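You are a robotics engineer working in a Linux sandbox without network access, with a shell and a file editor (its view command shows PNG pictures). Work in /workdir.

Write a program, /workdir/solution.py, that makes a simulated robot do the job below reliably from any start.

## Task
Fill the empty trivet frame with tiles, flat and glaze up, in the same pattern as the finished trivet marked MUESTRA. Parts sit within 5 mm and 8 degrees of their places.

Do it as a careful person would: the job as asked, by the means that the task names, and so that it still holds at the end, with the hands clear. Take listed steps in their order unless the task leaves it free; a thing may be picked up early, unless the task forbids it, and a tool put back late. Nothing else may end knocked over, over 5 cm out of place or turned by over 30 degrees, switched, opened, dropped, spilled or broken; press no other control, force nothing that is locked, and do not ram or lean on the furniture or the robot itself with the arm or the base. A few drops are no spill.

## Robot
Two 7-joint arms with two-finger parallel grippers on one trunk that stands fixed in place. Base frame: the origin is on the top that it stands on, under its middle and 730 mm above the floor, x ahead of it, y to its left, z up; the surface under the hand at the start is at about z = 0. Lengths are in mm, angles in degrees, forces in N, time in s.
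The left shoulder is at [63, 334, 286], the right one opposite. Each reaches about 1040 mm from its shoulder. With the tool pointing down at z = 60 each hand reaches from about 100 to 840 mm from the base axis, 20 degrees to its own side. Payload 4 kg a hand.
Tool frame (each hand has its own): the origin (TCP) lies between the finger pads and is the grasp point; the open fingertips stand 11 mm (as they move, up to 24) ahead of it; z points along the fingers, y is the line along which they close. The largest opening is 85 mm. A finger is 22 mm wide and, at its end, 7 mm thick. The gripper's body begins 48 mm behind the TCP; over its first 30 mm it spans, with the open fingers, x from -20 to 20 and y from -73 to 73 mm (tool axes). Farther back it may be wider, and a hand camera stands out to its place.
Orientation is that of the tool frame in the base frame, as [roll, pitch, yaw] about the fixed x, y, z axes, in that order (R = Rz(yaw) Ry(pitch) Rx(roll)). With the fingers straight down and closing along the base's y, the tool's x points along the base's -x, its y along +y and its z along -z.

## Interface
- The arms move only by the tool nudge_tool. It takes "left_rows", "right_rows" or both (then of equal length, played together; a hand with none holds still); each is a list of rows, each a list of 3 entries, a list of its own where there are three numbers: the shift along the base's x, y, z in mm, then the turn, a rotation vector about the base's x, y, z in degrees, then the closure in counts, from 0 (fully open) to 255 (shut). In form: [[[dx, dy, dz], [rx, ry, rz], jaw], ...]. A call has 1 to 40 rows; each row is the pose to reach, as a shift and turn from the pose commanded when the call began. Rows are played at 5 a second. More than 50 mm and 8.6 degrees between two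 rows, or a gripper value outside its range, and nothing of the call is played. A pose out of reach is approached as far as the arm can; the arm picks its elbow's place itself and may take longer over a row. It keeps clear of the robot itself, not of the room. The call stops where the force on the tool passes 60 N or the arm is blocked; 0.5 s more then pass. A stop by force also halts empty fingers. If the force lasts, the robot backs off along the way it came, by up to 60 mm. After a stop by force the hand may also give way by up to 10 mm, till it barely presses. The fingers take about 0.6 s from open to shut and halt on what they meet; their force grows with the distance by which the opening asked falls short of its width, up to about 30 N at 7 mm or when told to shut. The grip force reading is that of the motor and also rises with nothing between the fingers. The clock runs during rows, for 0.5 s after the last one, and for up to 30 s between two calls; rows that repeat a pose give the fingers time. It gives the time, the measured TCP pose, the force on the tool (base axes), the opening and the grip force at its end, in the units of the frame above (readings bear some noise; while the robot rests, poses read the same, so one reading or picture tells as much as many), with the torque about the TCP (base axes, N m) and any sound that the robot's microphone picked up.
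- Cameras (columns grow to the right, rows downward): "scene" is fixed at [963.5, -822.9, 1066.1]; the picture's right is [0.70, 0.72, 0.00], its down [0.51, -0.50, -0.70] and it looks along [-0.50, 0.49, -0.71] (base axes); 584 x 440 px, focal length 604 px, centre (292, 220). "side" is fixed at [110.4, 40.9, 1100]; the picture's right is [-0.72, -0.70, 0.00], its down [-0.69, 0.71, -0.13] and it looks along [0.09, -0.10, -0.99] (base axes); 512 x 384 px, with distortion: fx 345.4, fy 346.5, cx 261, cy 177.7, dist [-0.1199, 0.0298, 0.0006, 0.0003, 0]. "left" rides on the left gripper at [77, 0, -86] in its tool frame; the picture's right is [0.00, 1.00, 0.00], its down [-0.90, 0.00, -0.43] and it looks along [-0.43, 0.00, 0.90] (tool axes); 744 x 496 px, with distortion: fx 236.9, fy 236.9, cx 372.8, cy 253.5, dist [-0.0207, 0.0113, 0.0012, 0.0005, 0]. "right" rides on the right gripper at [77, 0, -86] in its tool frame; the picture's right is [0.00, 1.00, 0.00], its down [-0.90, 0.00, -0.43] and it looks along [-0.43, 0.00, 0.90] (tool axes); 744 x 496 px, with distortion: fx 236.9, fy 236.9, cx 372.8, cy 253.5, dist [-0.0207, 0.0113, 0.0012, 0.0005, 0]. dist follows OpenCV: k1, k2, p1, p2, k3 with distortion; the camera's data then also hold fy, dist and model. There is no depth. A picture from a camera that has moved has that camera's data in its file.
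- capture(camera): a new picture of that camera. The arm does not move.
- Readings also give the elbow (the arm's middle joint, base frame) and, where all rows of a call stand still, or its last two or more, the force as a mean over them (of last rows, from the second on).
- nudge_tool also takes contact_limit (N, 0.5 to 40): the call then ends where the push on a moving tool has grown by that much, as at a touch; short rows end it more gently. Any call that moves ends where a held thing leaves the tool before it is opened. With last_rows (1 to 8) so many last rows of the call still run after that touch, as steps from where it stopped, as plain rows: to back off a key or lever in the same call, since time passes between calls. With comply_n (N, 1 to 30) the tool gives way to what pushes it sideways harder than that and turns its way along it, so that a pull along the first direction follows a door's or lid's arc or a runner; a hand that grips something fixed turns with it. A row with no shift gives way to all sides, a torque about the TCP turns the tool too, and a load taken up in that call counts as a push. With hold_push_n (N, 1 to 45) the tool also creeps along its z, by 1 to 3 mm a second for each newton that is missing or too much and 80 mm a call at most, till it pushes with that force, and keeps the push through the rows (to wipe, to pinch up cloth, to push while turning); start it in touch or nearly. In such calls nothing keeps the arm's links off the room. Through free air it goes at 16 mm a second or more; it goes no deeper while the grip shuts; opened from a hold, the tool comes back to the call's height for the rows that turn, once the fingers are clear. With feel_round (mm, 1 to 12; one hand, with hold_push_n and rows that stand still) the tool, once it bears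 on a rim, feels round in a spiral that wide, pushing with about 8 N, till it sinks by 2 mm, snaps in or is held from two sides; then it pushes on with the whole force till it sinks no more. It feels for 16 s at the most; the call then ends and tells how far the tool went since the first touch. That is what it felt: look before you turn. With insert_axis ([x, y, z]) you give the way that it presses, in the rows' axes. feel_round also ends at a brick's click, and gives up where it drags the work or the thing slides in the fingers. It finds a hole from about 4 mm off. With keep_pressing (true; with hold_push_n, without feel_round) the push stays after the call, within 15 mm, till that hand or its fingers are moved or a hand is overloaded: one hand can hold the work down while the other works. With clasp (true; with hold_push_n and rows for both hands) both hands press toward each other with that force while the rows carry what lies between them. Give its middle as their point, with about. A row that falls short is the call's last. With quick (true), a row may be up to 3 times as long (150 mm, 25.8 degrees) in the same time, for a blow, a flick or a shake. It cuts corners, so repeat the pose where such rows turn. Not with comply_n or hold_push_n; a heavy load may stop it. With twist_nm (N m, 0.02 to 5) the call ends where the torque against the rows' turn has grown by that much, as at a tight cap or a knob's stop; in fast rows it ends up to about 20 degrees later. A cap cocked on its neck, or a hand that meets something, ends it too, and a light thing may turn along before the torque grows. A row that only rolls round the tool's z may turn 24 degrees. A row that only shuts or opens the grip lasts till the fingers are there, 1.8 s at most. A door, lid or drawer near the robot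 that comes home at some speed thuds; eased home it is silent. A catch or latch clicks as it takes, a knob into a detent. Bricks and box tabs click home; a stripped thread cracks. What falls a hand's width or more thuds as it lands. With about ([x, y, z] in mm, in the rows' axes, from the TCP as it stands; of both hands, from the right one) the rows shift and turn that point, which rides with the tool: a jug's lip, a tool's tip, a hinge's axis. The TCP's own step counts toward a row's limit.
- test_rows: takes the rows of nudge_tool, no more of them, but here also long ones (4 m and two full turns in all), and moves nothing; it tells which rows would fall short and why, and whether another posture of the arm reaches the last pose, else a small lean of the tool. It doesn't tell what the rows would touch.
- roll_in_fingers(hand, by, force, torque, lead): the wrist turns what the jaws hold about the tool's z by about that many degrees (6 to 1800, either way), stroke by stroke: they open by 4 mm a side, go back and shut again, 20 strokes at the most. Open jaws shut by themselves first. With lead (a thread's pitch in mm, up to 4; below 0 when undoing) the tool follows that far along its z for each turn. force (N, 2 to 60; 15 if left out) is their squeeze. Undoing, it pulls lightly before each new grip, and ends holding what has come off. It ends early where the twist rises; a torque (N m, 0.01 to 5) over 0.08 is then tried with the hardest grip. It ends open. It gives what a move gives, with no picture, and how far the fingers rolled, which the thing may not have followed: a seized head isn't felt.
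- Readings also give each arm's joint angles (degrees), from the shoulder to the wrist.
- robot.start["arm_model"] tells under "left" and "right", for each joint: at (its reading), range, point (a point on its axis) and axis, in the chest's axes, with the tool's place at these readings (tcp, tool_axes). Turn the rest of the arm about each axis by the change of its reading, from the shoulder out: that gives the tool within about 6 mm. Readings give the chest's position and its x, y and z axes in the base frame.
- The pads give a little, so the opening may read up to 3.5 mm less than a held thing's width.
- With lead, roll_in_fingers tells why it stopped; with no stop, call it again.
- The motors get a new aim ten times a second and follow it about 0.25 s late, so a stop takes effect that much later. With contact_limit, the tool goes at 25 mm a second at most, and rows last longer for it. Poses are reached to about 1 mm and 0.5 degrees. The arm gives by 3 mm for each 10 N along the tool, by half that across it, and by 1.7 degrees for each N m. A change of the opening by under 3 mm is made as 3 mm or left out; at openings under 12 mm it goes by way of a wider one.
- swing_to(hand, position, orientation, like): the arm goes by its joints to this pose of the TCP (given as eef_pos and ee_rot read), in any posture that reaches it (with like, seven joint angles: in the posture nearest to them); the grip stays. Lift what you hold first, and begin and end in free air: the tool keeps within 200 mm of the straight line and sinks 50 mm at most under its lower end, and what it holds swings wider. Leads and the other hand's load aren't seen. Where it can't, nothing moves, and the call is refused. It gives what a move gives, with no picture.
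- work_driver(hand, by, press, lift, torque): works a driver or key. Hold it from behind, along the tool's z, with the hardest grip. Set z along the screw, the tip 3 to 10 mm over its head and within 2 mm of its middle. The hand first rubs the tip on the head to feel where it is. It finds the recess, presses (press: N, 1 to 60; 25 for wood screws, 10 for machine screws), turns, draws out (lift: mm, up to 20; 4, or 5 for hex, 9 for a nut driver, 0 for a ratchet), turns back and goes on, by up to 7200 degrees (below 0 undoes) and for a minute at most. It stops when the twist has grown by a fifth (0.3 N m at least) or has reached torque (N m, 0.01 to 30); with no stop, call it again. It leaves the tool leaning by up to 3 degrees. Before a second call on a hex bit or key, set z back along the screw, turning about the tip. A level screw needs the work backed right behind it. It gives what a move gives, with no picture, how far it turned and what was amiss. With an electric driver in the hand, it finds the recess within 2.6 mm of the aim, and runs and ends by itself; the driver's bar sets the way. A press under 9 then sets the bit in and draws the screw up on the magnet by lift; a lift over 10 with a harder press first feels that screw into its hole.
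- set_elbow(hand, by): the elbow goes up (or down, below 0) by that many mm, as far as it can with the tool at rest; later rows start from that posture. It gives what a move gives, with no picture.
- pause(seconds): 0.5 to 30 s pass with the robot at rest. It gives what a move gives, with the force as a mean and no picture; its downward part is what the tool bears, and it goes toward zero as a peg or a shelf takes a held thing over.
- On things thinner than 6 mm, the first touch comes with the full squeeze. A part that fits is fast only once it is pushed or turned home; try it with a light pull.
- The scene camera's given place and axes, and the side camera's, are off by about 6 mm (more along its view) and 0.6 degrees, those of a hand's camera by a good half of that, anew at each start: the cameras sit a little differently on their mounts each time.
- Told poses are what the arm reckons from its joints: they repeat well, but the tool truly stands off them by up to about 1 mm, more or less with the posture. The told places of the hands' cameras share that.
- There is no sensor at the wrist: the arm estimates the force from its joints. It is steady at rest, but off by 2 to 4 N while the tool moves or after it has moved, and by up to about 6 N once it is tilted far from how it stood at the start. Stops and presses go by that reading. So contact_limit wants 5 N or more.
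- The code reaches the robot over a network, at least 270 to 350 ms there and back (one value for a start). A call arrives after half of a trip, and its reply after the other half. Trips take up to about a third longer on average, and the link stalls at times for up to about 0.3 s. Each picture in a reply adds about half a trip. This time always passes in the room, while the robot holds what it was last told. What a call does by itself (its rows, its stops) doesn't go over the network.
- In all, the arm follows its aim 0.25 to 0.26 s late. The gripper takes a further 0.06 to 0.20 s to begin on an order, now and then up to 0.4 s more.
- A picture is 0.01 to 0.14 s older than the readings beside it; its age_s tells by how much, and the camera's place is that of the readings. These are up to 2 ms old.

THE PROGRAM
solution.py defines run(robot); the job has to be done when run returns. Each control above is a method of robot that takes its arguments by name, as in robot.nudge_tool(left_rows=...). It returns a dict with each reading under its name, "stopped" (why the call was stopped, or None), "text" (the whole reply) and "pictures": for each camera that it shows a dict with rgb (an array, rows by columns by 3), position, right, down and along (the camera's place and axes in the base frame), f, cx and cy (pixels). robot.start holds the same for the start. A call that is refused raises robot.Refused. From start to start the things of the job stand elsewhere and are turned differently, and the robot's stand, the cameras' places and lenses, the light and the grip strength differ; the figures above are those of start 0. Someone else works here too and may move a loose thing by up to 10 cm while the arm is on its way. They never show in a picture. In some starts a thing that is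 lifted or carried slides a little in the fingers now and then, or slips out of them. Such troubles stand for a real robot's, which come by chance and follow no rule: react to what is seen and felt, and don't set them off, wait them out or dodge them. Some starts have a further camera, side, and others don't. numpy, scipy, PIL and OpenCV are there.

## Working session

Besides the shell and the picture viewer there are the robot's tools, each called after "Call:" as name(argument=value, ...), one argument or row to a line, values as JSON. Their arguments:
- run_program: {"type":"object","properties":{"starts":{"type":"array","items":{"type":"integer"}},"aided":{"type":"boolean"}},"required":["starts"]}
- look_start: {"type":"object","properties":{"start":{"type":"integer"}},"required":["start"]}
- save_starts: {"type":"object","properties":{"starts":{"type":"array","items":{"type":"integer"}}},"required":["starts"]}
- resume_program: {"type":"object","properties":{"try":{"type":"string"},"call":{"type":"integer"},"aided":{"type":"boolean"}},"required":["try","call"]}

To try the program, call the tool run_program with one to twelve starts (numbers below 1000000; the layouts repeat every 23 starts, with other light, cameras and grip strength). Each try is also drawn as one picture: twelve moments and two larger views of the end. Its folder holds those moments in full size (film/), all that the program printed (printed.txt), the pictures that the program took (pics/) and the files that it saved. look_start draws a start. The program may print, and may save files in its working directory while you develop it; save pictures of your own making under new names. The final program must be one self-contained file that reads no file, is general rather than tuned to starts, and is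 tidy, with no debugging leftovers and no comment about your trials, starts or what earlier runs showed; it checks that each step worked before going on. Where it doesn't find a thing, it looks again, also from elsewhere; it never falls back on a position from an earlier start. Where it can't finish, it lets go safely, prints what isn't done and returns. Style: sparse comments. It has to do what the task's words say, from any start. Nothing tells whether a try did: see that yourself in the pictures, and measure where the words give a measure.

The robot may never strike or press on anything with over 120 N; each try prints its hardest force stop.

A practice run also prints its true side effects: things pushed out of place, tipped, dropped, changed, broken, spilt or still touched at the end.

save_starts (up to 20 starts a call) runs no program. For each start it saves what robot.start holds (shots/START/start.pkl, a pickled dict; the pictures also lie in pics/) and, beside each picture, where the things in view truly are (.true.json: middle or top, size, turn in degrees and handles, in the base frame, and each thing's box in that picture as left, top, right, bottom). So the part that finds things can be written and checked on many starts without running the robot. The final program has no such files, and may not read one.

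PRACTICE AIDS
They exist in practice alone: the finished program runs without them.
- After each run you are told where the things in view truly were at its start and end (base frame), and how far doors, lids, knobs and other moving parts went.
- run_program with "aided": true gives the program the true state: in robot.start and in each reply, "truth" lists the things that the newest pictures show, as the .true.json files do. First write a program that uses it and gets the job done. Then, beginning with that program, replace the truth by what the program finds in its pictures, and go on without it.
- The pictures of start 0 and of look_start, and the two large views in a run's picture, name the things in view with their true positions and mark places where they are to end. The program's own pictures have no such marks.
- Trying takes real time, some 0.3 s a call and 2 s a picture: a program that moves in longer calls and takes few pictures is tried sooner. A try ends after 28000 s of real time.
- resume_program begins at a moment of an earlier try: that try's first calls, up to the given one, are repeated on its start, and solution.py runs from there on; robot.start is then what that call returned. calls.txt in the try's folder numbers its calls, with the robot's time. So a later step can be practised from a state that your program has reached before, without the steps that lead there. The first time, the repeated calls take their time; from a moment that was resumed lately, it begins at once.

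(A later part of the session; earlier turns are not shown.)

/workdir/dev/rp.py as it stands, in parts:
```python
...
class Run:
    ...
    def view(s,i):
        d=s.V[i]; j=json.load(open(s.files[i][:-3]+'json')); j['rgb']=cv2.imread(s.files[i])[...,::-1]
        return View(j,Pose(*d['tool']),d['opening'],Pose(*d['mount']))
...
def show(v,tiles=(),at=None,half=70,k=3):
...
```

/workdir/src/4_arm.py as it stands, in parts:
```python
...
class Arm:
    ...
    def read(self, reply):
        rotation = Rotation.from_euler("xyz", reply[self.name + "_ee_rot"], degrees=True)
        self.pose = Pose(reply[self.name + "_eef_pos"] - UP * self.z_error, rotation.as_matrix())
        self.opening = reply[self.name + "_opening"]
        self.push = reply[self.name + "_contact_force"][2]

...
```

```bash
cd /workdir && cat src/5_job.py
```

```text
# ---------------------------------------------------------------- the job

DEPTH = 4.8  # how far the fingertips reach down a tile's flanks
NARROW = 13.0  # the opening for pressing on a tile
RELAY = 9.0  # the cost of laying a tile down on its way
PATIENCE = 16  # rounds without a newly seated tile

Plan = namedtuple("Plan", "cost arm tile grip index aim")


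def cheapest(plans):
    return sorted(plans, key=lambda plan: plan.cost)


def crowding(room):
    return 0.4 * max(0, 4 - room) ** 2


def rough_grips(shape):
    """Grips from all sides, with costs for a poor hold and for the steps that have to follow."""
    for (angle, width), play in itertools.product(shape.grips, (14, 7)):
        spread, by_tips = min(width + play, OPENINGS[-1]), width > shape.width
        for depth, lean, roll in itertools.product((9, 7, 4), range(-36, 37, 12), (0, -12, 12)):
            bite = depth + (11 * abs(lean) - width * abs(roll)) / 115
            cost = 0.3 * max(0, 8 - bite) ** 2 + abs(lean) / 12 + abs(roll) / 6 + 4 * by_tips
            yield Grip(angle, width, spread, depth, 0, lean, roll), cost
            yield Grip(angle, width, spread, THICK - depth, 0, lean + 180, roll), cost + 30
        if by_tips or shape is SQUARE:
            for depth, side in itertools.product((8, 10.5), (1, -1)):
                yield Grip(angle, width, spread, depth, -8 * side, 130 * side, 0), 12
    for angle, play, shift in itertools.product(np.arange(0, 360, 22.5), (20, 9), (0, 4, 8)):
        yield Grip(angle, THICK, THICK + play, THICK / 2, shift, 90, 90), 3 + shift / 4


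def laying_attitude(held):
    """The tool's attitude in which a held tile lies flat, topples onto its back or stands."""
    upright = downward([0, 0, 0], 0)
    tip = tipping((upright @ held.pose).R[:, 2])
    rest = (0, 45, 90, 180)[np.searchsorted([55, 110, 137], norm(tip))]
    return upright.moved(0, tip * (rest / (norm(tip) + 1e-9) - 1))


class Job:
    def __init__(self, robot):
        self.robot = robot
        self.arms = [Arm(robot, "right"), Arm(robot, "left")]
        self.world = World([arm.shoulder for arm in self.arms] + [np.zeros(3)])
        self.failures = []
        self.handled = Counter()  # how often a tile was set or drawn into each slot
        self.surveys = 0

    def use(self, arm):
        for other in self.arms:
            if other is not arm:
                other.park()
        self.arm = arm

    def arm_for(self, point):
        return min(self.arms, key=lambda arm: (not arm.reaches_upright(point),
                                               norm(arm.shoulder - point)))

    # Looking

    def look(self, pose=None):
        if pose:
            self.arm.travel(pose)
        view = self.arm.view()
        self.world.update(view)
        return view

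    def look_at(self, point, z=HOVER):
        twist = np.clip(self.arm.twist(self.arm.aim), -100, 100)
        return self.look(self.arm.viewpoint(point, twist, z))

    def survey(self):
        """Look over the whole table, each time from other places."""
        heading, ahead = [(0, 0), (50, 50), (-50, -25)][self.surveys % 3]
        self.surveys += 1
        views = []
        for arm in self.arms:
            arm.park()
            self.use(arm)
            for x, y in ((480, 130), (290, 130), (450, 420), (235, 575)):
                pose = downward([x + ahead, y * arm.side, 260], heading * arm.side)
                views.append((arm, self.look(pose)))
                if self.world.frame_seen and not arm.calibrated:
                    self.calibrate()
        self.world.tiles = list(self.world.seated().values())
        for arm, view in views:
            view.cam = view.tool @ arm.mount
            self.world.update(view)

    def lacking(self):
        """The colours and shapes of the tiles that have yet to be found."""
        needed = Counter(zip(self.world.pattern, [slot.shape for slot in SLOTS]))
        return needed - Counter((tile.colour, tile.shape) for tile in self.world.tiles)

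    def missing(self):
        if self.world.frame_lost or not self.world.sample:
            return ["the empty frame" if self.world.frame_lost else "the sample"]
        return [f"a {colour} {shape.name}" for colour, shape in self.lacking().elements()]

    def look_around(self, point):
        """Seek what has gone from a place, from above and from two sides."""
        for twist in (0, -70, 70):
            self.look(self.arm.viewpoint(point, twist, 210))
            if not self.missing():
                return

    def look_at_frame(self):
        for z in (130, 260):
            self.look_at(self.world.frame.p, z)
            if self.world.frame_seen:
                return
        self.world.frame_lost = True
        raise Setback("the frame is no longer where it was seen")

    def calibrate(self):
        """Touch the frame's floor for the hand's height, then fit its camera's mount."""
        arm, world = self.arm, self.world
        self.look_at_frame()
        for point in world.frame @ np.vstack([UP * FLOOR, square(50, FLOOR)]):
            touching = downward(point + UP * fingertip(0), bearing(point - arm.shoulder))
            if arm.reaches(touching) and world.room(touching @ finger_points(0)).min() > 1:
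                arm.travel(touching.moved(UP * 40), opening=0)
                arm.follow([touching.moved(UP * 3)], 25, touch=12)
                free = arm.push
                arm.follow([touching.moved(-UP * 2.5)], 5, touch=14)
                if arm.push > free + 3 and abs(arm.pose.p[2] - touching.p[2]) < 2.5:
                    arm.z_error = arm.pose.p[2] - touching.p[2]
                    arm.aim = arm.aim.moved(-UP * arm.z_error)
                break
        views = []
        for twist, z in ((-120, 70), (-40, 70), (40, 70), (120, 70), (0, 200)):
            pose = arm.viewpoint(world.frame.p, twist, z)
            if world.room(pose @ HAND_POINTS).min() > 5 and arm.can_visit(pose):
                arm.travel(pose)
                views.append(arm.view())
        arm.mount, arm.calibrated = calibrate(arm.mount, views, world.frame), True

    # Planning

    def due(self):
        """The empty slots whose turn it is."""
        seated = self.world.seated()
        empty = [index for index in range(len(SLOTS)) if index not in seated]
        return [index for index in empty if SLOTS[index].stage == min(SLOTS[i].stage for i in empty)]

    def suits(self, tile, index):
        return tile.colour == self.world.pattern[index] and tile.shape is SLOTS[index].shape

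    def wanted(self):
        return [tile for tile in self.world.loose()
                if any(self.suits(tile, index) for index in self.due())]

    def hand_room(self, poses, grips, skip):
        """The room around the hand for each grip of a tile at the matching pose."""
        points = [pose @ grip_pose(grip) @ np.vstack([finger_points(grip.width, grip.spread),
                                                      HAND_POINTS])
                  for pose, grip in zip(poses, grips)]
        return self.world.room(np.array(points), skip).min(1) if points else []

    def picks(self, arm, tile, grips):
        """The grips by which the arm can take the tile, with their costs."""
        grips = [grip for grip in grips if arm.reaches(tile.pose @ grip_pose(grip))]
        for grip, room in zip(grips, self.hand_room([tile.pose] * len(grips), grips, tile)):
            pose = tile.pose @ grip_pose(grip)
            tried = sum(0.5 + 5 * (other is arm and norm(rotvec(pose.R @ failed.R.T)) < 8)
                        for other, failed in self.failures if norm(failed.p - pose.p) < 25)
            if room > 0.3 and tried < 15:
                yield grip, (crowding(room) + tried + (arm.twist(pose) / 90) ** 2
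                             + 2 * (arm is not self.arm) + 6 / (grip.spread - grip.width))

    def direct_plans(self, arms, tiles, leans):
        """Ways to take a level tile and set it straight into its slot."""
        world, plans = self.world, []
        for arm, tile in itertools.product(arms, tiles):
            slots = [index for index in self.due() if self.suits(tile, index)]
            if not (slots and tile.level):
                continue
            shifts = (0, -5, 5) if SLOTS[slots[0]].stage == 1 else (0,)
            picks = list(self.picks(arm, tile, [
                Grip(angle, width, width + play, DEPTH - abs(lean) / 10, shift, lean, 0)
                for angle, width in tile.shape.grips[:4] for play in (12, 6)
                for shift in shifts for lean in leans]))
            options = [Plan(cost, arm, tile, grip, index, SLOTS[index].aim.moved(0, UP * yaw))
                       for grip, cost in picks for index in slots
                       for yaw in range(0, 360, tile.shape.period)]
            options = [plan for plan in options
                       if arm.reaches(world.frame @ plan.aim @ grip_pose(plan.grip))]
            lift = UP * (DEPTH + 2) * (SLOTS[slots[0]].stage == 2)
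            rooms = self.hand_room([world.frame @ plan.aim.moved(lift) for plan in options],
                                   [plan.grip._replace(spread=plan.grip.width + 5)
                                    for plan in options], tile)
            for plan, room in zip(options, rooms):
                first, last = (pose @ grip_pose(plan.grip)
                               for pose in (tile.pose, world.frame @ plan.aim))
                shared = all(other.reaches_upright(world.frame @ plan.aim.p) for other in self.arms)
                plans.append(plan._replace(
                    cost=plan.cost + crowding(room + 2) + norm(last.p - first.p) / 150 + 2 * shared
                    + (arm.twist(last) / 90) ** 2 + abs(arm.twist(last) - arm.twist(first)) / 120
                    + 0.6 * abs(plan.grip.lean)))
        return cheapest(plans)

    def rough_plans(self, arms, tiles):
        """Ways to take a tile anyhow, to lay it down flat where it can be taken well."""
        plans = []
        for arm, tile in itertools.product(arms, tiles):
            grips = {grip: cost for grip, cost in rough_grips(tile.shape)
                     if (tile.pose @ grip_pose(grip)).R[2, 2] < -0.5}
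            for grip, cost in self.picks(arm, tile, grips):
                pose = tile.pose @ grip_pose(grip)
                cost += RELAY + grips[grip] + 10 * abs(pose.R[2, 1]) + pose.tilt / 20
                plans.append(Plan(cost, arm, tile, grip, None, None))
        return cheapest(plans)

    def strays(self):
        """Tiles that lie in or over the frame without being seated."""
        opening = hull(self.world.frame @ square(INNER, 0))
        return [tile for tile in self.world.loose()
                if gap(hull(tile.solid), opening, np.zeros(2)) < 0]

    def plans(self, arms, tiles):
        plans = self.direct_plans(arms, tiles, [0])
        if not plans or plans[0].cost > RELAY:
            plans += self.direct_plans(arms, tiles, [-10, 10]) + self.rough_plans(arms, tiles)
        return cheapest(plans)

    # Handling

    def inspect(self, plan):
        """Look at a planned tile from close by."""
        arm, world, place = self.arm, self.world, plan.tile.pose.p
        twist = np.clip(arm.twist(plan.tile.pose @ grip_pose(plan.grip)), -100, 100)
        view = self.look(arm.viewpoint(place, twist))
        near = [tile for tile in world.tiles if tile.colour == plan.tile.colour
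                and norm(tile.pose.p - place) < 25 and tile.shown_by(view)]
        if not near:
            world.forget(plan.tile)
            raise Setback(f"a {plan.tile.colour} tile is no longer where it was seen")
        return min(near, key=lambda tile: norm(tile.pose.p - place))

    def take(self, plan):
        arm, tile, grip = self.arm, plan.tile, plan.grip
        goal = tile.pose @ grip_pose(grip)
        self.failures.append((arm, goal))
        closing = goal.R[:, 1]
        above = goal.moved((UP - closing * closing[2]) * 28)
        arm.travel(above.moved(UP * max(0, HOVER - 10 - above.p[2])), opening=grip.spread)
        if arm.follow([above, goal], 25, touch=12) and norm(arm.pose.p - goal.p) > 2:
            raise Setback("the fingers met something on their way down")
        arm.settle(goal, 0.7)
        arm.grip(0)
        if abs(arm.opening - grip.width) > (4.5 if plan.aim is None else 2):
            arm.grip(grip.spread)
            raise Setback("the fingers did not close on the tile's flanks")
        self.world.forget(tile)
        arm.held = tile.at(arm.pose.inv() @ tile.pose)
        if plan.aim:
            self.measure_hold(arm.view(), (3, 3, 0.01, 0.01, 0.01, 3))

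    def measure_hold(self, view, slack):
        arm = self.arm
        edges = tile_edges(arm.held.shape, arm.held.colour)
        alike = [tile.solid for tile in self.world.tiles if tile.colour == arm.held.colour]
        result = fit(edges, arm.held.pose, [view.without(alike).within(view.tool)], slack, (12, 5, 2))
        if result.support > 0.7:
            arm.held = arm.held.at(result.pose)
        return result

    def look_while_holding(self):
        """Update the world and the hold. Tells how far the tile has moved in the fingers."""
        arm = self.arm
        view, before = arm.view(), arm.held.solid
        result = self.measure_hold(view, (3, 1, 0.01, 0.01, 0.01, 1))
        if result.cost > 0.25 or norm(arm.held.solid - before).max() > 0.9:
            result = self.measure_hold(view, (6, 1, 3, 2, 15, 2))
        self.world.update(view.without([arm.pose @ arm.held.solid]))
        return norm(arm.held.solid - before).max() if result.support > 0.7 else np.inf

    def carry(self, goal):
        """Carry the held tile to a tool pose, low, and over as few things as may be."""
        arm = self.arm
        hand = np.vstack([arm.held.solid, arm.held.pose @ arm.held.shape.points[::3],
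                          finger_points(arm.opening)[72::3], HAND_POINTS])

        def heights(bow):
            """How high the tool has to be along the way."""
            poses = arm.arc(arm.aim, goal, bow)
            points = np.array([pose @ hand - UP * pose.p[2] for pose in poses])
            under = self.world.height_under(points).clip(BOARD, Terrain.TALL)
            return (under - points[..., 2]).max(1), (FLOOR + THICK - points[..., 2]).max()

        ways = {bow: heights(bow) for bow in range(-120, 81, 40)}
        bow = min(ways, key=lambda bow: ways[bow][0].max() + ways[bow][0].mean() + abs(bow + 20) / 20)
        z = max(ways[bow][0].max() + 8, ways[bow][1] + 8, goal.p[2])
        arm.rise(z)
        ends = [pose.moved(UP * (z - pose.p[2])) for pose in (arm.aim, goal)]
        arm.follow(arm.arc(*ends, bow) + [goal], 120)

    def release(self):
        """Let go of the held tile, note where it should lie, and draw the hand back."""
        arm = self.arm
        tile, arm.held = arm.held.at(arm.pose @ arm.held.pose), None
        if tile.pose.R[2, 2] > 0.9:
            top = THICK + nearest(self.world.grounds(tile), tile.pose.p[2] - THICK)
            self.world.tiles.append(tile.at(tile.pose.levelled(top)))
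        arm.grip(arm.opening + 5)
        arm.follow([arm.aim @ Pose(-UP * 40)], 80)
        self.look_at(tile.pose.p)

    def lay_aside(self):
        """Lay the held tile flat on a free spot from which it can reach a slot."""
        arm, world = self.arm, self.world
        arm.rise(arm.pose.p[2] + FLOOR + THICK + 8 - (arm.pose @ arm.held.solid)[:, 2].min())
        self.look_while_holding()
        spots, lack = world.free_spots()
        cost = lack * 15 + norm(spots - arm.pose.p) + 0.3 * norm(spots - world.frame.p)
        slots = [world.frame @ slot.aim.p for index, slot in enumerate(SLOTS)
                 if self.suits(arm.held, index) and index not in world.seated()]
        takers = [other for other in self.arms if any(map(other.reaches_upright, slots))]
        cost += 1000 * np.all([other.spare_reach(spots + UP * (WRIST + 32)) < 25
                               for other in takers or self.arms], 0)
        attitude = laying_attitude(arm.held)
        solid = attitude @ arm.held.solid
        attitude = attitude.moved(-np.r_[solid[:, :2].mean(0), solid[:, 2].min()])
        for spot in spots[np.argsort(cost)[:400:2]]:
            goals = [flat(spot, yaw) @ attitude for yaw in range(0, 360, 20)]
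            goals = [goal for goal in goals if arm.reaches(goal) and abs(arm.twist(goal)) < 110
                     and world.room(goal @ HAND_POINTS).min() > 5]
            goals.sort(key=lambda goal: norm((arm.coordinates(goal) - arm.coordinates(arm.aim))[3:]))
            if goals and arm.can_visit(goals[0]):
                self.carry(goals[0].moved(UP * 24))
                self.look_while_holding()
                if world.height_under(arm.pose @ arm.held.solid).max() > BOARD:
                    raise Setback("the spot for a tile is no longer free")
                break
        self.put_down()

    def put_down(self):
        arm, world = self.arm, self.world
        points = arm.pose @ np.vstack([arm.held.solid, finger_points(arm.opening, arm.opening + 5)])
        ground = BOARD * (world.terrain.at(world.terrain.off_board, points[:8].mean(0)) < 0)
        arm.follow([arm.aim.moved(UP * (ground + 0.5 - points[:, 2].min()))], 15, touch=9)
        self.release()

    def insert(self, plan):
        """Lower the held tile into its slot, and try again a little aside where it catches."""
        arm, world = self.arm, self.world
        over = UP * (THICK + 6)

        def tool(pose):
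            return world.frame @ pose @ arm.held.pose.inv()

        self.carry(tool(plan.aim.moved(over)))
        for aside in ([0, 0, 0], [0, 0, 0], [0, 1, 0], [0, -1, 0], [2, 0, 0], [-2, 0, 0]):
            if self.look_while_holding() > 1.2:
                raise Setback("the tile has slid in the fingers")
            if not world.frame_seen:
                raise Setback("the frame is no longer where it was seen")
            entry, play = world.entry(plan.index, plan.aim, 2.5)
            if play < 0.2:
                raise Setback("a slot is too narrow")
            entry = entry @ Pose(aside)
            self.glide(tool(entry.moved(UP * (THICK + 2))))
            arm.settle(tool(entry.moved(UP * (THICK + 2))))
            fingers = tool(entry) @ finger_points(arm.opening, arm.opening + 5)
            lift = next((lift for lift in np.arange(1, 10, 0.2)
                         if world.room(fingers + UP * lift).min() > 0.7), None)
            if lift is None:
                raise Setback("the fingers have no room at a slot")
            goal = tool(entry.moved(UP * lift))
            self.glide(goal)
            if arm.pose.p[2] < goal.p[2] + 1.2 and self.look_while_holding() < 1.2:
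                if lift < 3 and SLOTS[plan.index].stage < 2:
                    home = world.entry(plan.index, plan.aim, 0.2)[0]
                    self.glide(tool(home.moved(UP * (lift - 0.7))))
                self.handled[plan.index] = 1
                return self.release()
            arm.follow([arm.aim.moved(UP * (tool(entry.moved(over)).p[2] - arm.aim.p[2]))], 40)
        raise Setback("the tile catches at its slot")

    def glide(self, goal):
        """A short, slow, guarded move that allows for the arm's present error."""
        arm = self.arm
        error = np.clip(arm.aim.p - arm.pose.p, -1, 1)
        spin = np.clip(rotvec(arm.aim.R @ arm.pose.R.T), -0.5, 0.5)
        arm.follow([goal.moved(error, spin)], 6, touch=9)

    def slide(self, tile, goal):
        """Press the fingertips on a tile and draw it along to a pose."""
        shift = (goal.p - tile.pose.p) * [1, 1, 0]
        spin = UP * wrap(goal.yaw - tile.pose.yaw, tile.shape.period)
        hand, options = np.vstack([finger_points(NARROW), HAND_POINTS]), []
        for arm, angle in itertools.product(self.arms, range(0, 360, 30)):
            first = downward(tile.pose.p + UP * (fingertip(NARROW) + tile.pose.tilt / 4),
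                             tile.pose.yaw + angle)
            ends = [first, first.moved(shift, spin)]
            if all(map(arm.reaches, ends)):
                room = min(self.world.room(pose @ hand - UP, tile).min() for pose in ends)
                cost = crowding(room) + 2 * (arm is not self.arm) + (arm.twist(first) / 90) ** 2
                options += [(cost, arm, first)] if room > -1.5 else []
        if not options:
            raise Setback("the fingers have no room over a tile")
        _, arm, first = min(options, key=lambda option: option[0])
        self.use(arm)
        arm.travel(first.moved(UP * 45), opening=NARROW)
        free = arm.push
        arm.follow([first.moved(UP * 4)], 25, touch=9)
        arm.follow([arm.aim.moved(-UP * 9)], 6, touch=9)
        start = arm.pose
        pressing = arm.aim.moved(UP * np.clip((arm.push - free - 6) / STIFFNESS, -2, 2))
        arm.follow([pressing, pressing.moved(shift, spin)], 8)
        arm.settle(Pose([*(start.p + shift)[:2], arm.pose.p[2]]), 0.8)
        tile.pose = tile.pose.moved(shift, spin)
        self.look_at(tile.pose.p)

    def adjust(self):
        """Draw a tile that lies only roughly in its slot into place. True if there was one."""
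        world, options = self.world, []
        tight = [world.frame @ SLOTS[index].aim.p for index in self.due()
                 if world.entry(index, SLOTS[index].aim, 2.5)[1] < 0.5]
        for (index, slot), tile in itertools.product(enumerate(SLOTS), world.tiles):
            shift, spin = tile.miss(world.frame @ slot.aim)
            if self.suits(tile, index) and shift < 10 and spin < 10 and self.handled[index] < 5:
                in_the_way = any(outside(hull(tile.solid), point) < 20 for point in tight)
                may_hang = not (tile.level and self.handled[index])
                error = shift + 0.4 * spin + 2 * in_the_way + 4 * may_hang
                options += [(error, index, tile, may_hang)] if error > 3.1 else []
        if options:
            _, index, tile, may_hang = max(options, key=lambda option: option[0])
            self.handled[index] += 1
            play = 2.5 if may_hang or SLOTS[index].stage == 2 else 0.2
            self.slide(tile, world.frame @ world.entry(index, SLOTS[index].aim, play, tile)[0])
        return bool(options)

    def make_room(self, tiles):
        """Look again at tiles that offer no grip, and draw one into the open if none does."""
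        for tile in tiles:
            self.use(self.arm_for(tile.pose.p))
            self.look_at(tile.pose.p, 140)
        tiles = [tile for tile in tiles if tile in self.world.loose()]
        if tiles and not self.plans(self.arms, tiles):
            tile, ring = tiles[-1], np.array([unit(angle) for angle in range(0, 360, 20)])
            shift = max(ring * 22, key=lambda shift: self.world.room(
                tile.pose.p + shift + ring * 35 - UP * 5, tile).mean())
            self.slide(tile, tile.pose.moved(shift))

    # The whole

    def step(self):
        """Move one tile."""
        tiles = self.strays() or self.wanted()
        plans = self.plans(self.arms, tiles)
        if not plans:
            return self.make_room(tiles)
        self.use(plans[0].arm)
        self.failures.append((self.arm, plans[0].tile.pose @ grip_pose(plans[0].grip)))
        tile = self.inspect(plans[0])
        doubt = self.failures.pop()
        if tile in self.world.loose() and not self.execute(self.plans([self.arm], [tile])):
            self.failures.append(doubt)

    def execute(self, plans):
        """Carry out the first plan that the arm can follow. True if there was one."""
        for plan in plans[:20]:
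            poses = [plan.tile.pose @ grip_pose(plan.grip)]
            if plan.aim:
                poses.append(self.world.frame @ plan.aim @ grip_pose(plan.grip))
            self.use(plan.arm)
            if plan.arm.can_visit(*poses):
                self.take(plan)
                self.insert(plan) if plan.aim else self.lay_aside()
                return True
            self.failures.append((plan.arm, poses[0]))
        return False

    def turn_up(self):
        """Take a tile that shows its clay a step nearer to lying glaze up."""
        world = self.world
        place = min(world.clay, key=lambda place: norm(place - self.arm.pose.p))
        self.use(self.arm_for(place))
        views = [self.look(self.arm.viewpoint(place, twist, back=-15)) for twist in (-110, 110, 0)]
        world.clay = [other for other in world.clay if norm(other - place) > 40]
        tile = world.upset_tile(views, place, self.lacking())
        if tile:
            self.execute(self.rough_plans(self.arms, [tile]))

    def advance(self):
        """Do the next thing that is needed. True once a last look shows the job done."""
        world = self.world
        fresh = [arm for arm in self.arms if not arm.calibrated]
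        if self.arm.held:
            self.lay_aside()
        elif world.frame_lost or not world.sample:
            self.survey()
        elif fresh:
            self.use(fresh[0])
            self.calibrate()
        elif self.lacking() and world.clay:
            self.turn_up()
        elif self.lacking() and not self.wanted():
            self.survey()
        elif not self.due():
            self.look_at_frame()
            return not (self.adjust() or self.due())
        elif not self.adjust():
            self.step()
        return False

    def work(self):
        idle = most = 0
        while idle < PATIENCE:
            try:
                if self.advance():
                    return
            except (Setback, self.robot.Refused) as setback:
                print(f"Trying again: {setback}")
                if not self.arm.held:
                    with suppress(Setback, self.robot.Refused):
                        self.look_around(self.arm.pose.p)
            seated = len(self.world.seated())
            idle, most = 0 if seated > most else idle + 1, max(most, seated)

    def finish(self):
        with suppress(Setback, self.robot.Refused):
            if self.arm.held:
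                self.put_down()
        with suppress(Setback, self.robot.Refused):
            self.arm.park()
        empty = len(SLOTS) - len(self.world.seated())
        if empty:
            print(f"Not done: {empty} of the {len(SLOTS)} places lack a seated tile.",
                  *[f"Not found: {thing}." for thing in self.missing()])
        else:
            print("Done: all tiles lie flat in the sample's pattern.")


def run(robot):
    job = Job(robot)
    job.work()
    job.finish()
```

```bash
cd /workdir && cat dev/suffix.py dev/rp.py dev/mk.py dev/ed.py dev/ev.sh dev/lg.sh
```

```text
# ---------------------------------------------------------------- DEV
import pickle, time, traceback
np.set_printoptions(precision=1, suppress=True, linewidth=200)
LOG = open("dev.txt", "w"); VIEWS = []; CLOCK = [0, 0]
def log(*a): print(f"[{CLOCK[0]:.0f} c{CLOCK[1]}]", *a, file=LOG, flush=True)
def P(p): return f"{p.p} y{p.yaw:.1f} t{tipping(p.R[:, 2] * np.sign(p.R[2, 2]))[:2]}"
class Spy:
    def __init__(s, r):
        s.r = r; s.start = r.start; s.Refused = r.Refused
        if r.start.get("t", 1) > 0:
            s.start = {**r.start, **r.pause(seconds=0.5), "pictures": {n: r.capture(camera=n)["pictures"][n] for n in ("left", "right")}}
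    def __getattr__(s, n):
        def f(**k):
            CLOCK[1] += 1
            try: o = getattr(s.r, n)(**k)
            except s.Refused as e: log("REFUSED", n, e); raise
            CLOCK[0] = o.get("t", CLOCK[0]); s.last = o
            if n == "test_rows" and "short" in o["text"]: log("TEST", o["text"][:260])
            if n == "swing_to": log("swing", o[k["hand"] + "_joint angles"], o["stopped"])
            if "sound" in o or "heard" in o.get("text", ""): log("SOUND", o["text"][-150:].replace("\n", "|"))
            return o
        return f
def hook(cls, name, after=None, before=None):
    old = getattr(cls, name)
    def new(self, *a, **k):
        if before: before(self, *a, **k)
        try: r = old(self, *a, **k)
        except Setback as e:
            if not getattr(e, "seen", 0): e.seen = 1; log("SETBACK", name, e)
            raise
        if after: after(self, r, *a, **k)
        return r
    setattr(cls, name, new)
hook(Arm, "play", lambda s, r, poses, **k: log("  play", s.name[0], len(poses), poses[-1].p, "e", s.pose.p - poses[-1].p, rotvec(s.pose.R @ poses[-1].R.T), "F", s.push, "op", s.opening, "J3/7", s.robot.last[s.name + "_joint angles"][2::4], r or ""))
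def _v(s, v): VIEWS.append(dict(call=CLOCK[1], hand=s.name, tool=(s.pose.p, s.pose.R), mount=(s.mount.p, s.mount.R), opening=s.opening, held=s.held and (s.held.colour, s.held.pose.p, s.held.pose.R), frame=JOB.world.frame and (JOB.world.frame.p, JOB.world.frame.R), sample=JOB.world.sample and (JOB.world.sample.p, JOB.world.sample.R), pattern=JOB.world.pattern, tiles=[(t.colour, t.shape.name, t.pose.p, t.pose.R, t.blur) for t in JOB.world.tiles]))
hook(Arm, "view", _v)
def _b(s, v): s._old = {t: t.pose for t in s.tiles}
def _a(s, r, v):
    log("  view", len(VIEWS) - 1, "frame", s.frame_seen and P(s.frame), "n", len(s.tiles), "seated", len(s.seated()), *[f"clay{c[:2]}" for c in s.clay], *[f"-{t.colour}{t.pose.p}" for t in s._old if t not in s.tiles], *[f"+{t.colour}{P(t.pose)}" for t in s.tiles if t not in s._old], *[f"~{t.colour}{P(t.pose)}" for t in s.tiles if t in s._old and norm(t.pose.p - s._old[t].p) > 5])
hook(World, "update", _a, _b)
hook(World, "entry", lambda s, r, i, aim, w, k=None: JOB.arm.held and log("  entry", w, r[0].p - SLOTS[i].pose.p, round(r[0].yaw - aim.yaw, 1), "play %.2f" % r[1]))
hook(Job, "survey", lambda s, r: log("SURVEY", s.missing(), s.world.pattern and "".join(c[0] for c in s.world.pattern), s.world.sample and P(s.world.sample)))
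hook(Job, "calibrate", lambda s, r: log("CALIB", s.arm.name, "z %.2f" % s.arm.z_error, s.arm.mount.p, Rotation.from_matrix(s.arm.mount.R).as_euler("xyz", degrees=True).round(2).tolist()))
hook(Job, "take", None, lambda s, p: log("TAKE", p.arm.name, p.tile.colour, P(p.tile.pose), np.array(p.grip), "slot", p.index, "cost %.1f" % p.cost))
hook(Job, "measure_hold", lambda s, r, v, sl: log("  hold", "free" if sl[2] > 1 else "", r.pose.p.round(2).tolist(), P(r.pose).split("]", 1)[1], r.seen, "%.2f %.2f" % (r.support, r.cost)))
hook(Job, "slide", lambda s, r, t, g: log("SLID", P(t.pose), t in s.world.tiles, seats(s.world)), lambda s, t, g: log("SLIDE", t.colour, P(t.pose), "to", P(g)))
hook(World, "upset_tile", lambda s, r, v, p, k: log("UPSET", p, r and (r.colour, r.solid.mean(0), r.pose.R[:, 2], r.pose.R[:, 0])))
def restore(job, name, call):
    """dev: take the trivets and mounts from an earlier try"""
    V = [d for d in pickle.load(open(f"/workdir/runs/{name}/views.pkl", "rb")) if d["call"] <= call] if isinstance(name, str) else name
    w, d = job.world, V[-1]
    w.frame, w.sample, w.pattern, w.frame_lost = Pose(*d["frame"]), Pose(*d["sample"]), d["pattern"], False
    for a in job.arms: a.mount, a.calibrated = Pose(*[d for d in V if d["hand"] == a.name][-1]["mount"]), True
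    job.survey()
    job.handled.update(w.seated().keys())
def seats(w): return " ".join(f"{i}:{(SLOTS[i].aim.inv() @ w.frame.inv() @ t.pose).p[:2]}{wrap(t.pose.yaw - (w.frame @ SLOTS[i].pose).yaw, t.shape.period):+.1f}" for i, t in w.seated().items())
hook(Job, "release", lambda s, r: log("RELEASED", seats(s.world)))
for n in ("inspect", "insert", "lay_aside", "step", "advance", "look_around", "make_room"): hook(Job, n)
def run(robot):
    global JOB
    JOB = job = Job(Spy(robot)); t0 = time.process_time()
    try:
        job.work(); job.finish()
    except Exception: traceback.print_exc(); log(traceback.format_exc()); print(traceback.format_exc()[-700:])
    w = job.world
    if w.frame and w.seated(): print("t", CLOCK, "cpu %.0f" % (time.process_time() - t0), "worst", np.max([t.miss(w.frame @ SLOTS[i].pose) for i, t in w.seated().items()], 0))
    pickle.dump(VIEWS, open("views.pkl", "wb"))
import glob,pickle,time,sys,json
exec("".join(open(f).read() for f in sorted(glob.glob('src/*.py'))))
sys.path.insert(0,'.'); from grid import grid
np.set_printoptions(precision=1,suppress=True,linewidth=200)
def P(p): return f'{p.p} y{p.yaw:.1f} t{p.tilt:.1f}'
class Run:
    def __init__(s,name):
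        s.dir=glob.glob(f'runs/{name}')[0]; s.V=pickle.load(open(s.dir+'/views.pkl','rb'))
        s.files=sorted([f for f in glob.glob(s.dir+'/pics/*.png') if '/000_' not in f],key=lambda f:int(f.split('/')[-1].split('_')[0]))[-len(s.V):]
    def view(s,i):
        d=s.V[i]; j=json.load(open(s.files[i][:-3]+'json')); j['rgb']=cv2.imread(s.files[i])[...,::-1]
        return View(j,Pose(*d['tool']),d['opening'],Pose(*d['mount']))
    def tiles(s,i): return [Tile(c,SQUARE if n=='square' else DIAMOND,Pose(p,R),b) for c,n,p,R,b in s.V[min(i,len(s.V)-1)]['tiles']]
    def frame(s,i): return Pose(*s.V[i]['frame'])
    def held(s,i):
        h=s.V[i]['held']; return h and Tile(h[0],SQUARE if h[0]=='blue' else DIAMOND,Pose(h[1],h[2]))
    def world(s,i):
        w=World([np.array([60,330.,0]),np.array([60,-330.,0]),np.zeros(3)]); d=s.V[i]
        w.frame=d['frame'] and Pose(*d['frame']); w.sample=d['sample'] and Pose(*d['sample']); w.pattern=d['pattern']; w.tiles=s.tiles(i)
        w.terrain.table=hull(np.array([[-100,-850],[750,-850],[750,700],[-100,700]])); return w
def show(v,tiles=(),at=None,half=70,k=3):
    im=cv2.cvtColor(np.uint8(np.clip(v.rgb,0,255)),cv2.COLOR_RGB2BGR)
    if at is None: k=1
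    im=cv2.resize(im,None,fx=k,fy=k,interpolation=cv2.INTER_CUBIC)
    for t in tiles:
        px=(v.project(t.pose@t.shape.corners)+.5)*k-.5
        if np.abs(px).max()<5000: cv2.polylines(im,[np.int32(px*16)],True,(255,255,255) if t.level else (0,0,255),1,cv2.LINE_AA,4)
    if at is None: return im
    return cv2.getRectSubPix(im,(2*half*k,2*half*k),tuple(float(x) for x in (v.project(np.array(at,float))*k).round()+.5))
def wire(v,t,half=70,k=3):
    im=show(v,(),None); im=cv2.resize(im,None,fx=k,fy=k,interpolation=cv2.INTER_CUBIC)
    px=np.int32(((v.project(t.solid)+.5)*k-.5)*16)
    for idx,c in (([4,5,6,7],(255,255,255)),([0,4],(255,255,255)),([1,5],(255,255,255)),([2,6],(255,255,255)),([3,7],(255,255,255)),([0,1,2,3],(255,0,0))): cv2.polylines(im,[px[idx]],True,c,1,cv2.LINE_AA,4)
    return cv2.getRectSubPix(im,(2*half*k,2*half*k),tuple(float(x) for x in (v.project(t.solid.mean(0))*k).round()+.5))
# mk.py run call -> prints STATE literal
import sys,pickle,numpy as np
V=[d for d in pickle.load(open(f'/workdir/runs/{sys.argv[1]}/views.pkl','rb')) if d['call']<=int(sys.argv[2])]
o=[[d for d in V if d['hand']==h][-1] for h in('left','right')]+[V[-1]]
print('STATE =',[dict(hand=d['hand'],pattern=d['pattern'],**{k:d[k] and [x.tolist() for x in d[k]] for k in('frame','sample','mount')}) for d in o])
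print('''_work = Job.work
def work(job): restore(job, STATE, 0); _work(job)
Job.work = work''')
def sub(f,*pairs):
    p='/workdir/'+f; s=open(p).read()
    for a,b in zip(pairs[::2],pairs[1::2]):
        assert s.count(a)==1,(s.count(a),a); s=s.replace(a,b)
    open(p,'w').write(s)
def cut(f,a,b,new):
    p='/workdir/'+f; s=open(p).read(); i=s.index(a); j=s.index(b,i) if b else len(s)
    open(p,'w').write(s[:i]+new+s[j:])
G,V,W,A,J=['src/'+n+'.py' for n in('1_geometry','2_vision','3_world','4_arm','5_job')]
#!/bin/bash
grep -v "  play\|  view\|  hold\|  entry\|RELEASED\|swing" runs/$1/dev.txt | sed 's/t\[-0\.  0\.\]//g; s/  */ /g; s/\[ /[/g' | cut -c1-${3:-170} | head -${2:-40}
#!/bin/bash
# lg.sh run from to  (call numbers)
awk -v a=$2 -v b=$3 '{c=$2; gsub(/[c\]]/,"",c); if (c+0>=a && c+0<=b) print}' $(ls -d runs/$1* | head -1)/dev.txt | sed 's/t\[-0\.  0\.\]//g; s/  */ /g; s/\[ /[/g' | cut -c1-${4:-230}
```

```bash
cd /workdir && dev/ev.sh 014_start7 80 220; ls runs/014_start7; grep -n "view" runs/014_start7/dev.txt | cut -c1-150 | head -70
```

```text
[759 c19] SURVEY ['a yellow diamond'] bgybgybgybgy [487. -184.9 0. ] y-3.8 
[781 c27] UPSET [208.7 -90.2 17. ] ('yellow', array([205.9, -90.2, 15.2]), array([0.1, -0.9, -0.4]), array([0.9, -0. , 0.3]))
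[822 c46] SURVEY ['a yellow diamond'] bgybgybgybgy [488.2 -184.5 0. ] y-3.9 
[842 c54] UPSET [210.7 -89.9 17. ] ('yellow', array([206.6, -90.4, 15. ]), array([0.1, -0.9, -0.4]), array([-1. , 0. , -0.3]))
[842 c55] TAKE right yellow [207.4 -96.8 12.2] y178.8 t[-65.9 -7.6] [-90. 78.2 85.2 10. 0. 144. -12. ] slot None cost 78.2
[856 c60] SETBACK take the fingers did not close on the tile's flanks
[896 c77] UPSET [183.1 -111.5 17. ] None
[944 c96] SURVEY ['a yellow diamond'] bgybgybgybgy [487.1 -184.6 0. ] y-3.8 
[985 c114] SURVEY ['a yellow diamond'] bgybgybgybgy [487. -184.5 0. ] y-3.8 
[1007 c122] UPSET [197.7 -105.4 17. ] ('yellow', array([185.4, -111.9, 12.7]), array([0.3, -0.9, 0.3]), array([0.9, 0.2, -0.4]))
[1007 c123] TAKE right yellow [187.3 -118.4 14.6] y9.8 t[71.1 21.7] [112.5 14. 34. 7. 8. 90. 90. ] slot None cost 20.3
[1056 c148] UPSET [225.2 -53. 17. ] ('yellow', array([224.8, -53.4, 14.7]), array([0.2, -0.2, -1. ]), array([0.9, 0.3, 0.1]))
[1056 c149] TAKE right yellow [225.9 -54.6 7.9] y20.5 t[-9.9 -9.6] [157.5 29.9 43.9 5. 0. 180. -12. ] slot None cost 43.2
[1098 c171] UPSET [213.5 -44.1 17. ] ('yellow', array([211.7, -45.3, 16.3]), array([0.1, -0.2, -1. ]), array([-0.9, -0.4, -0.1]))
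[1098 c172] TAKE right yellow [212.6 -46.6 9.4] y-159.2 t[-10. -7.5] [-22.5 29.9 43.9 5. 0. 168. -12. ] slot None cost 43.9
[1139 c195] UPSET [212.1 -29.2 17. ] ('yellow', array([209.1, -30.3, 15.2]), array([0.2, -0.1, -1. ]), array([-0.9, -0.4, -0.1]))
[1139 c196] TAKE right yellow [210.1 -31.1 8.3] y-158.9 t[-5.9 -8.9] [22.5 29.9 43.9 7. 0. 192. 0. ] slot None cost 42.8
[1178 c217] UPSET [212.7 -30.4 17. ] ('yellow', array([209.8, -30.8, 14.9]), array([0.2, -0.1, -1. ]), array([1. , 0.1, 0.2]))
[1178 c218] TAKE right yellow [210.9 -31.5 8. ] y5.1 t[-5.6 -9.2] [22.5 29.9 43.9 7. 0. 180. 0. ] slot None cost 42.7
[1225 c241] UPSET [210. -31.6 17. ] ('yellow', array([210.2, -31.2, 14.5]), array([0.1, -0.1, -1. ]), array([1. , 0.1, 0.1]))
[1225 c242] TAKE right yellow [211. -31.6 7.6] y4.0 t[-3.6 -6.8] [202.5 29.9 43.9 7. 0. 180. 0. ] slot None cost 42.8
[1267 c265] UPSET [211.8 -29.2 17. ] ('yellow', array([209.5, -30.2, 15. ]), array([0.1, -0.1, -1. ]), array([1. , -0. , 0.1]))
[1267 c266] TAKE right yellow [210.1 -30.9 8. ] y-0.7 t[-6.1 -5.1] [202.5 29.9 43.9 7. 0. 192. 0. ] slot None cost 44.2
[1307 c287] UPSET [212.8 -30.2 17. ] ('yellow', array([209.7, -29.5, 14.4]), array([0.1, -0. , -1. ]), array([-0.9, 0.3, -0.1]))
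[1307 c288] TAKE right yellow [210.3 -29.7 7.4] y162.4 t[-1.6 -5.4] [-22.5 29.9 43.9 7. 0. 180. 0. ] slot None cost 43.4
[1348 c310] UPSET [211.6 -30.6 17. ] ('yellow', array([208.3, -29.6, 15. ]), array([0.1, -0.1, -1. ]), array([0.9, -0.4, 0.1]))
[1360 c313] TAKE left yellow [208.7 -30.2 8.1] y-20.9 t[-4.4 -3. ] [-90. 78.2 85.3 10.5 -8. 130. 0. ] slot None cost 31.1
[1424 c340] UPSET [207.2 -32.6 17. ] ('yellow', array([207.2, -36.5, 22.4]), array([-1. , 0.2, 0.2]), array([-0.3, -0.9, -0.4]))
[1424 c341] TAKE right yellow [200.4 -35. 23.6] y-107.7 t[-17.9 -78.3] [135. 14. 34. 7. 0. 90. 90.] slot None cost 18.6
[1466 c362] UPSET [211.2 -23.1 17. ] ('yellow', array([205.4, -19.7, 21.1]), array([-0.5, 0.9, 0.2]), array([0.8, 0.4, 0.4]))
[1466 c363] TAKE right yellow [202.2 -13.6 22.2] y23.3 t[-71.6 -37.2] [292.5 14. 34. 7. 0. 90. 90. ] slot None cost 18.0
calls.txt
dev.txt
film
film.png
pics
printed.txt
solution.py
views.pkl
4:[730 c4]   view 0 frame False n 8 seated 6 +yellow[ 238.3 -150.3   24. ] y-101.3 t[-0.  0.] +yellow[ 280.3 -197.6   35.1] y-133.8 t[42.8  7.1] +gree
6:[733 c6]   view 1 frame [ 230.3 -190.2    0. ] y9.3 t[-0.  0.] n 13 seated 10 clay[208.7 -90.2] +yellow[ 221.9 -229.3   24. ] y-102.7 t[-0.  0.] +gr
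8:[737 c8]   view 2 frame False n 13 seated 10 clay[208.7 -90.2]
10:[740 c10]   view 3 frame False n 13 seated 10 clay[208.7 -90.2]
13:[749 c13]   view 4 frame False n 13 seated 10 clay[208.7 -90.2]
15:[752 c15]   view 5 frame False n 14 seated 11 clay[208.7 -90.2] +yellow[ 268.1 -199.6   24. ] y166.7 t[-0.  0.]
17:[756 c17]   view 6 frame False n 14 seated 11 clay[208.7 -90.2]
19:[759 c19]   view 7 frame False n 14 seated 11 clay[208.7 -90.2]
20:[759 c19]   view 7 frame False n 12 seated 11 clay[208.7 -90.2] +black[423.2  -3.5  23.9] y-96.5 t[-1.2 -7.2]
21:[759 c19]   view 7 frame [ 230.3 -190.     0. ] y9.3 t[-0.  0.] n 13 seated 11 clay[208.7 -90.2] +black[ 278.1 -388.    22. ] y-96.1 t[-0.  0.]
22:[759 c19]   view 7 frame False n 13 seated 11 clay[208.7 -90.2]
23:[759 c19]   view 7 frame False n 13 seated 11 clay[208.7 -90.2]
24:[759 c19]   view 7 frame False n 13 seated 11 clay[208.7 -90.2]
25:[759 c19]   view 7 frame False n 13 seated 11 clay[208.7 -90.2]
26:[759 c19]   view 7 frame False n 13 seated 11 clay[208.7 -90.2]
27:[759 c19]   view 7 frame False n 13 seated 11 clay[208.7 -90.2]
31:[769 c22]   view 8 frame [ 230.2 -190.4    0. ] y9.5 t[-0.  0.] n 13 seated 11 clay[210.2 -90.1]
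34:[777 c25]   view 9 frame [ 231.4 -191.1    0. ] y9.6 t[-0.  0.] n 13 seated 11 clay[207.9 -91. ]
36:[781 c27]   view 10 frame [ 230.  -191.2    0. ] y9.3 t[-0.  0.] n 13 seated 11 clay[203.6 -86.3]
41:[795 c31]   view 11 frame False n 13 seated 11
43:[797 c33]   view 12 frame [ 231.6 -189.7    0. ] y9.5 t[-0.  0.] n 13 seated 11 clay[210.7 -89.9]
45:[801 c35]   view 13 frame False n 13 seated 11 clay[210.7 -89.9]
47:[805 c37]   view 14 frame False n 13 seated 11 clay[210.7 -89.9]
50:[811 c40]   view 15 frame False n 13 seated 11 clay[210.7 -89.9]
52:[814 c42]   view 16 frame False n 13 seated 11 clay[210.7 -89.9]
54:[818 c44]   view 17 frame False n 13 seated 11 clay[210.7 -89.9]
56:[822 c46]   view 18 frame False n 13 seated 11 clay[210.7 -89.9]
57:[822 c46]   view 18 frame False n 12 seated 11 clay[210.7 -89.9] +black[423.2  -4.2  23.8] y-98.3 t[ 1.3 -7. ]
58:[822 c46]   view 18 frame [ 231.7 -189.7    0. ] y9.6 t[-0.  0.] n 13 seated 11 clay[210.7 -89.9] +black[ 279.2 -387.3   22. ] y-96.2 t[-0.  0.]
59:[822 c46]   view 18 frame False n 13 seated 11 clay[210.7 -89.9]
60:[822 c46]   view 18 frame False n 13 seated 11 clay[210.7 -89.9]
61:[822 c46]   view 18 frame False n 13 seated 11 clay[210.7 -89.9]
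62:[822 c46]   view 18 frame False n 13 seated 11 clay[210.7 -89.9]
63:[822 c46]   view 18 frame False n 13 seated 11 clay[210.7 -89.9]
64:[822 c46]   view 18 frame False n 13 seated 11 clay[210.7 -89.9]
68:[829 c49]   view 19 frame [ 230.  -189.9    0. ] y9.5 t[-0.  0.] n 13 seated 11 clay[210.5 -89.9]
71:[837 c52]   view 20 frame [ 230.8 -191.     0. ] y9.7 t[-0.  0.] n 13 seated 11 clay[207.9 -91.3]
73:[842 c54]   view 21 frame [ 230.  -190.5    0. ] y9.5 t[-0.  0.] n 13 seated 11 clay[203.4 -85.8]
84:[860 c63]   view 22 frame [ 232.5 -200.2    0. ] y12.8 t[-0.  0.] n 13 seated 11 clay[ 185.9 -109.1] ~blue[ 273.5 -136.1   24. ] y-32.2 t[-0.  0.] 
86:[863 c65]   view 23 frame [ 232.1 -200.8    0. ] y12.7 t[-0.  0.] n 13 seated 11 clay[ 185.7 -109.2]
88:[868 c67]   view 24 frame [ 232.  -201.4    0. ] y12.9 t[-0.  0.] n 13 seated 11 clay[ 183.1 -111.5]
93:[884 c72]   view 25 frame [ 231.7 -201.4    0. ] y12.6 t[-0.  0.] n 13 seated 11 clay[ 180.7 -111.9]
96:[892 c75]   view 26 frame [ 231.9 -200.7    0. ] y12.7 t[-0.  0.] n 13 seated 11 clay[ 185.4 -109.8]
98:[896 c77]   view 27 frame [ 232. -201.    0.] y12.5 t[-0.  0.] n 13 seated 11 clay[ 171.5 -105.2]
103:[911 c81]   view 28 frame False n 13 seated 11
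105:[914 c83]   view 29 frame [ 231.8 -200.3    0. ] y12.9 t[-0.  0.] n 13 seated 11
107:[918 c85]   view 30 frame False n 13 seated 11
109:[921 c87]   view 31 frame False n 13 seated 11
112:[934 c90]   view 32 frame False n 13 seated 11
114:[937 c92]   view 33 frame False n 13 seated 11
116:[941 c94]   view 34 frame False n 13 seated 11
118:[944 c96]   view 35 frame False n 13 seated 11
119:[944 c96]   view 35 frame False n 12 seated 11 +black[423.   -3.1  23.4] y-97.7 t[ 0.4 -5.2]
120:[944 c96]   view 35 frame [ 231.8 -200.3    0. ] y12.9 t[-0.  0.] n 12 seated 11
121:[944 c96]   view 35 frame False n 13 seated 11 +black[ 278.8 -386.    23.2] y-95.2 t[-2.  -4.3]
122:[944 c96]   view 35 frame False n 13 seated 11
123:[944 c96]   view 35 frame False n 13 seated 11
124:[944 c96]   view 35 frame False n 13 seated 11
125:[944 c96]   view 35 frame False n 13 seated 11
126:[944 c96]   view 35 frame False n 13 seated 11
130:[957 c99]   view 36 frame False n 13 seated 11
132:[960 c101]   view 37 frame [ 231.8 -200.3    0. ] y12.9 t[-0.  0.] n 13 seated 11 clay[ 197.7 -105.4]
134:[964 c103]   view 38 frame False n 13 seated 11 clay[ 197.7 -105.4]
136:[967 c105]   view 39 frame False n 13 seated 11 clay[ 197.7 -105.4]
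139:[975 c108]   view 40 frame False n 13 seated 11 clay[ 197.7 -105.4]
141:[977 c110]   view 41 frame False n 13 seated 11 clay[ 197.7 -105.4]
143:[981 c112]   view 42 frame False n 13 seated 11 clay[ 197.7 -105.4]
145:[985 c114]   view 43 frame False n 13 seated 11 clay[ 197.7 -105.4]
146:[985 c114]   view 43 frame False n 12 seated 11 clay[ 197.7 -105.4] +black[423.2  -2.9  23.4] y-96.9 t[-0.7 -5. ]
147:[985 c114]   view 43 frame [ 231.8 -200.3    0. ] y12.9 t[-0.  0.] n 13 seated 11 clay[ 197.7 -105.4] +black[ 278.3 -387.7   22. ] y-95.8 t[-0.  0
```

```bash
cd /workdir && cat > dev/t8.py <<'EOF'
exec(open('dev/rp.py').read())
r=Run('014_start7')
cases=[]
for l in open(r.dir+'/dev.txt'):
    if 'UPSET' in l:
        c=int(l.split(' c')[1].split(']')[0]); p=np.array(l.split('UPSET [')[1].split(']')[0].split(),float)
        i=[k for k,d in enumerate(r.V) if d['call']==c][0]; cases.append((i,p))
if __name__=='__main__':
    ims=[]
    for k in (0,3,4,12,13):
        i,p=cases[k]
        for j in (i-2,i-1,i): ims.append(show(r.view(j),(),p,70,2))
    cv2.imwrite('v/a.png',np.vstack([np.hstack(ims[k::3]) for k in range(3)]))
    print(cases)
EOF
python3 dev/t8.py; tail -5 runs/014_start7/printed.txt
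```

```text
[(10, array([208.7, -90.2,  17. ])), (21, array([210.7, -89.9,  17. ])), (27, array([ 183.1, -111.5,   17. ])), (46, array([ 197.7, -105.4,   17. ])), (52, array([225.2, -53. ,  17. ])), (58, array([213.5, -44.1,  17. ])), (64, array([212.1, -29.2,  17. ])), (70, array([212.7, -30.4,  17. ])), (76, array([210. , -31.6,  17. ])), (82, array([211.8, -29.2,  17. ])), (88, array([212.8, -30.2,  17. ])), (94, array([211.6, -30.6,  17. ])), (100, array([207.2, -32.6,  17. ])), (106, array([211.2, -23.1,  17. ]))]
Trying again: the fingers did not close on the tile's flanks
Not done: 1 of the 12 places lack a seated tile.
t [1498.8, 379] cpu 65 worst [2.9 0.7]
```

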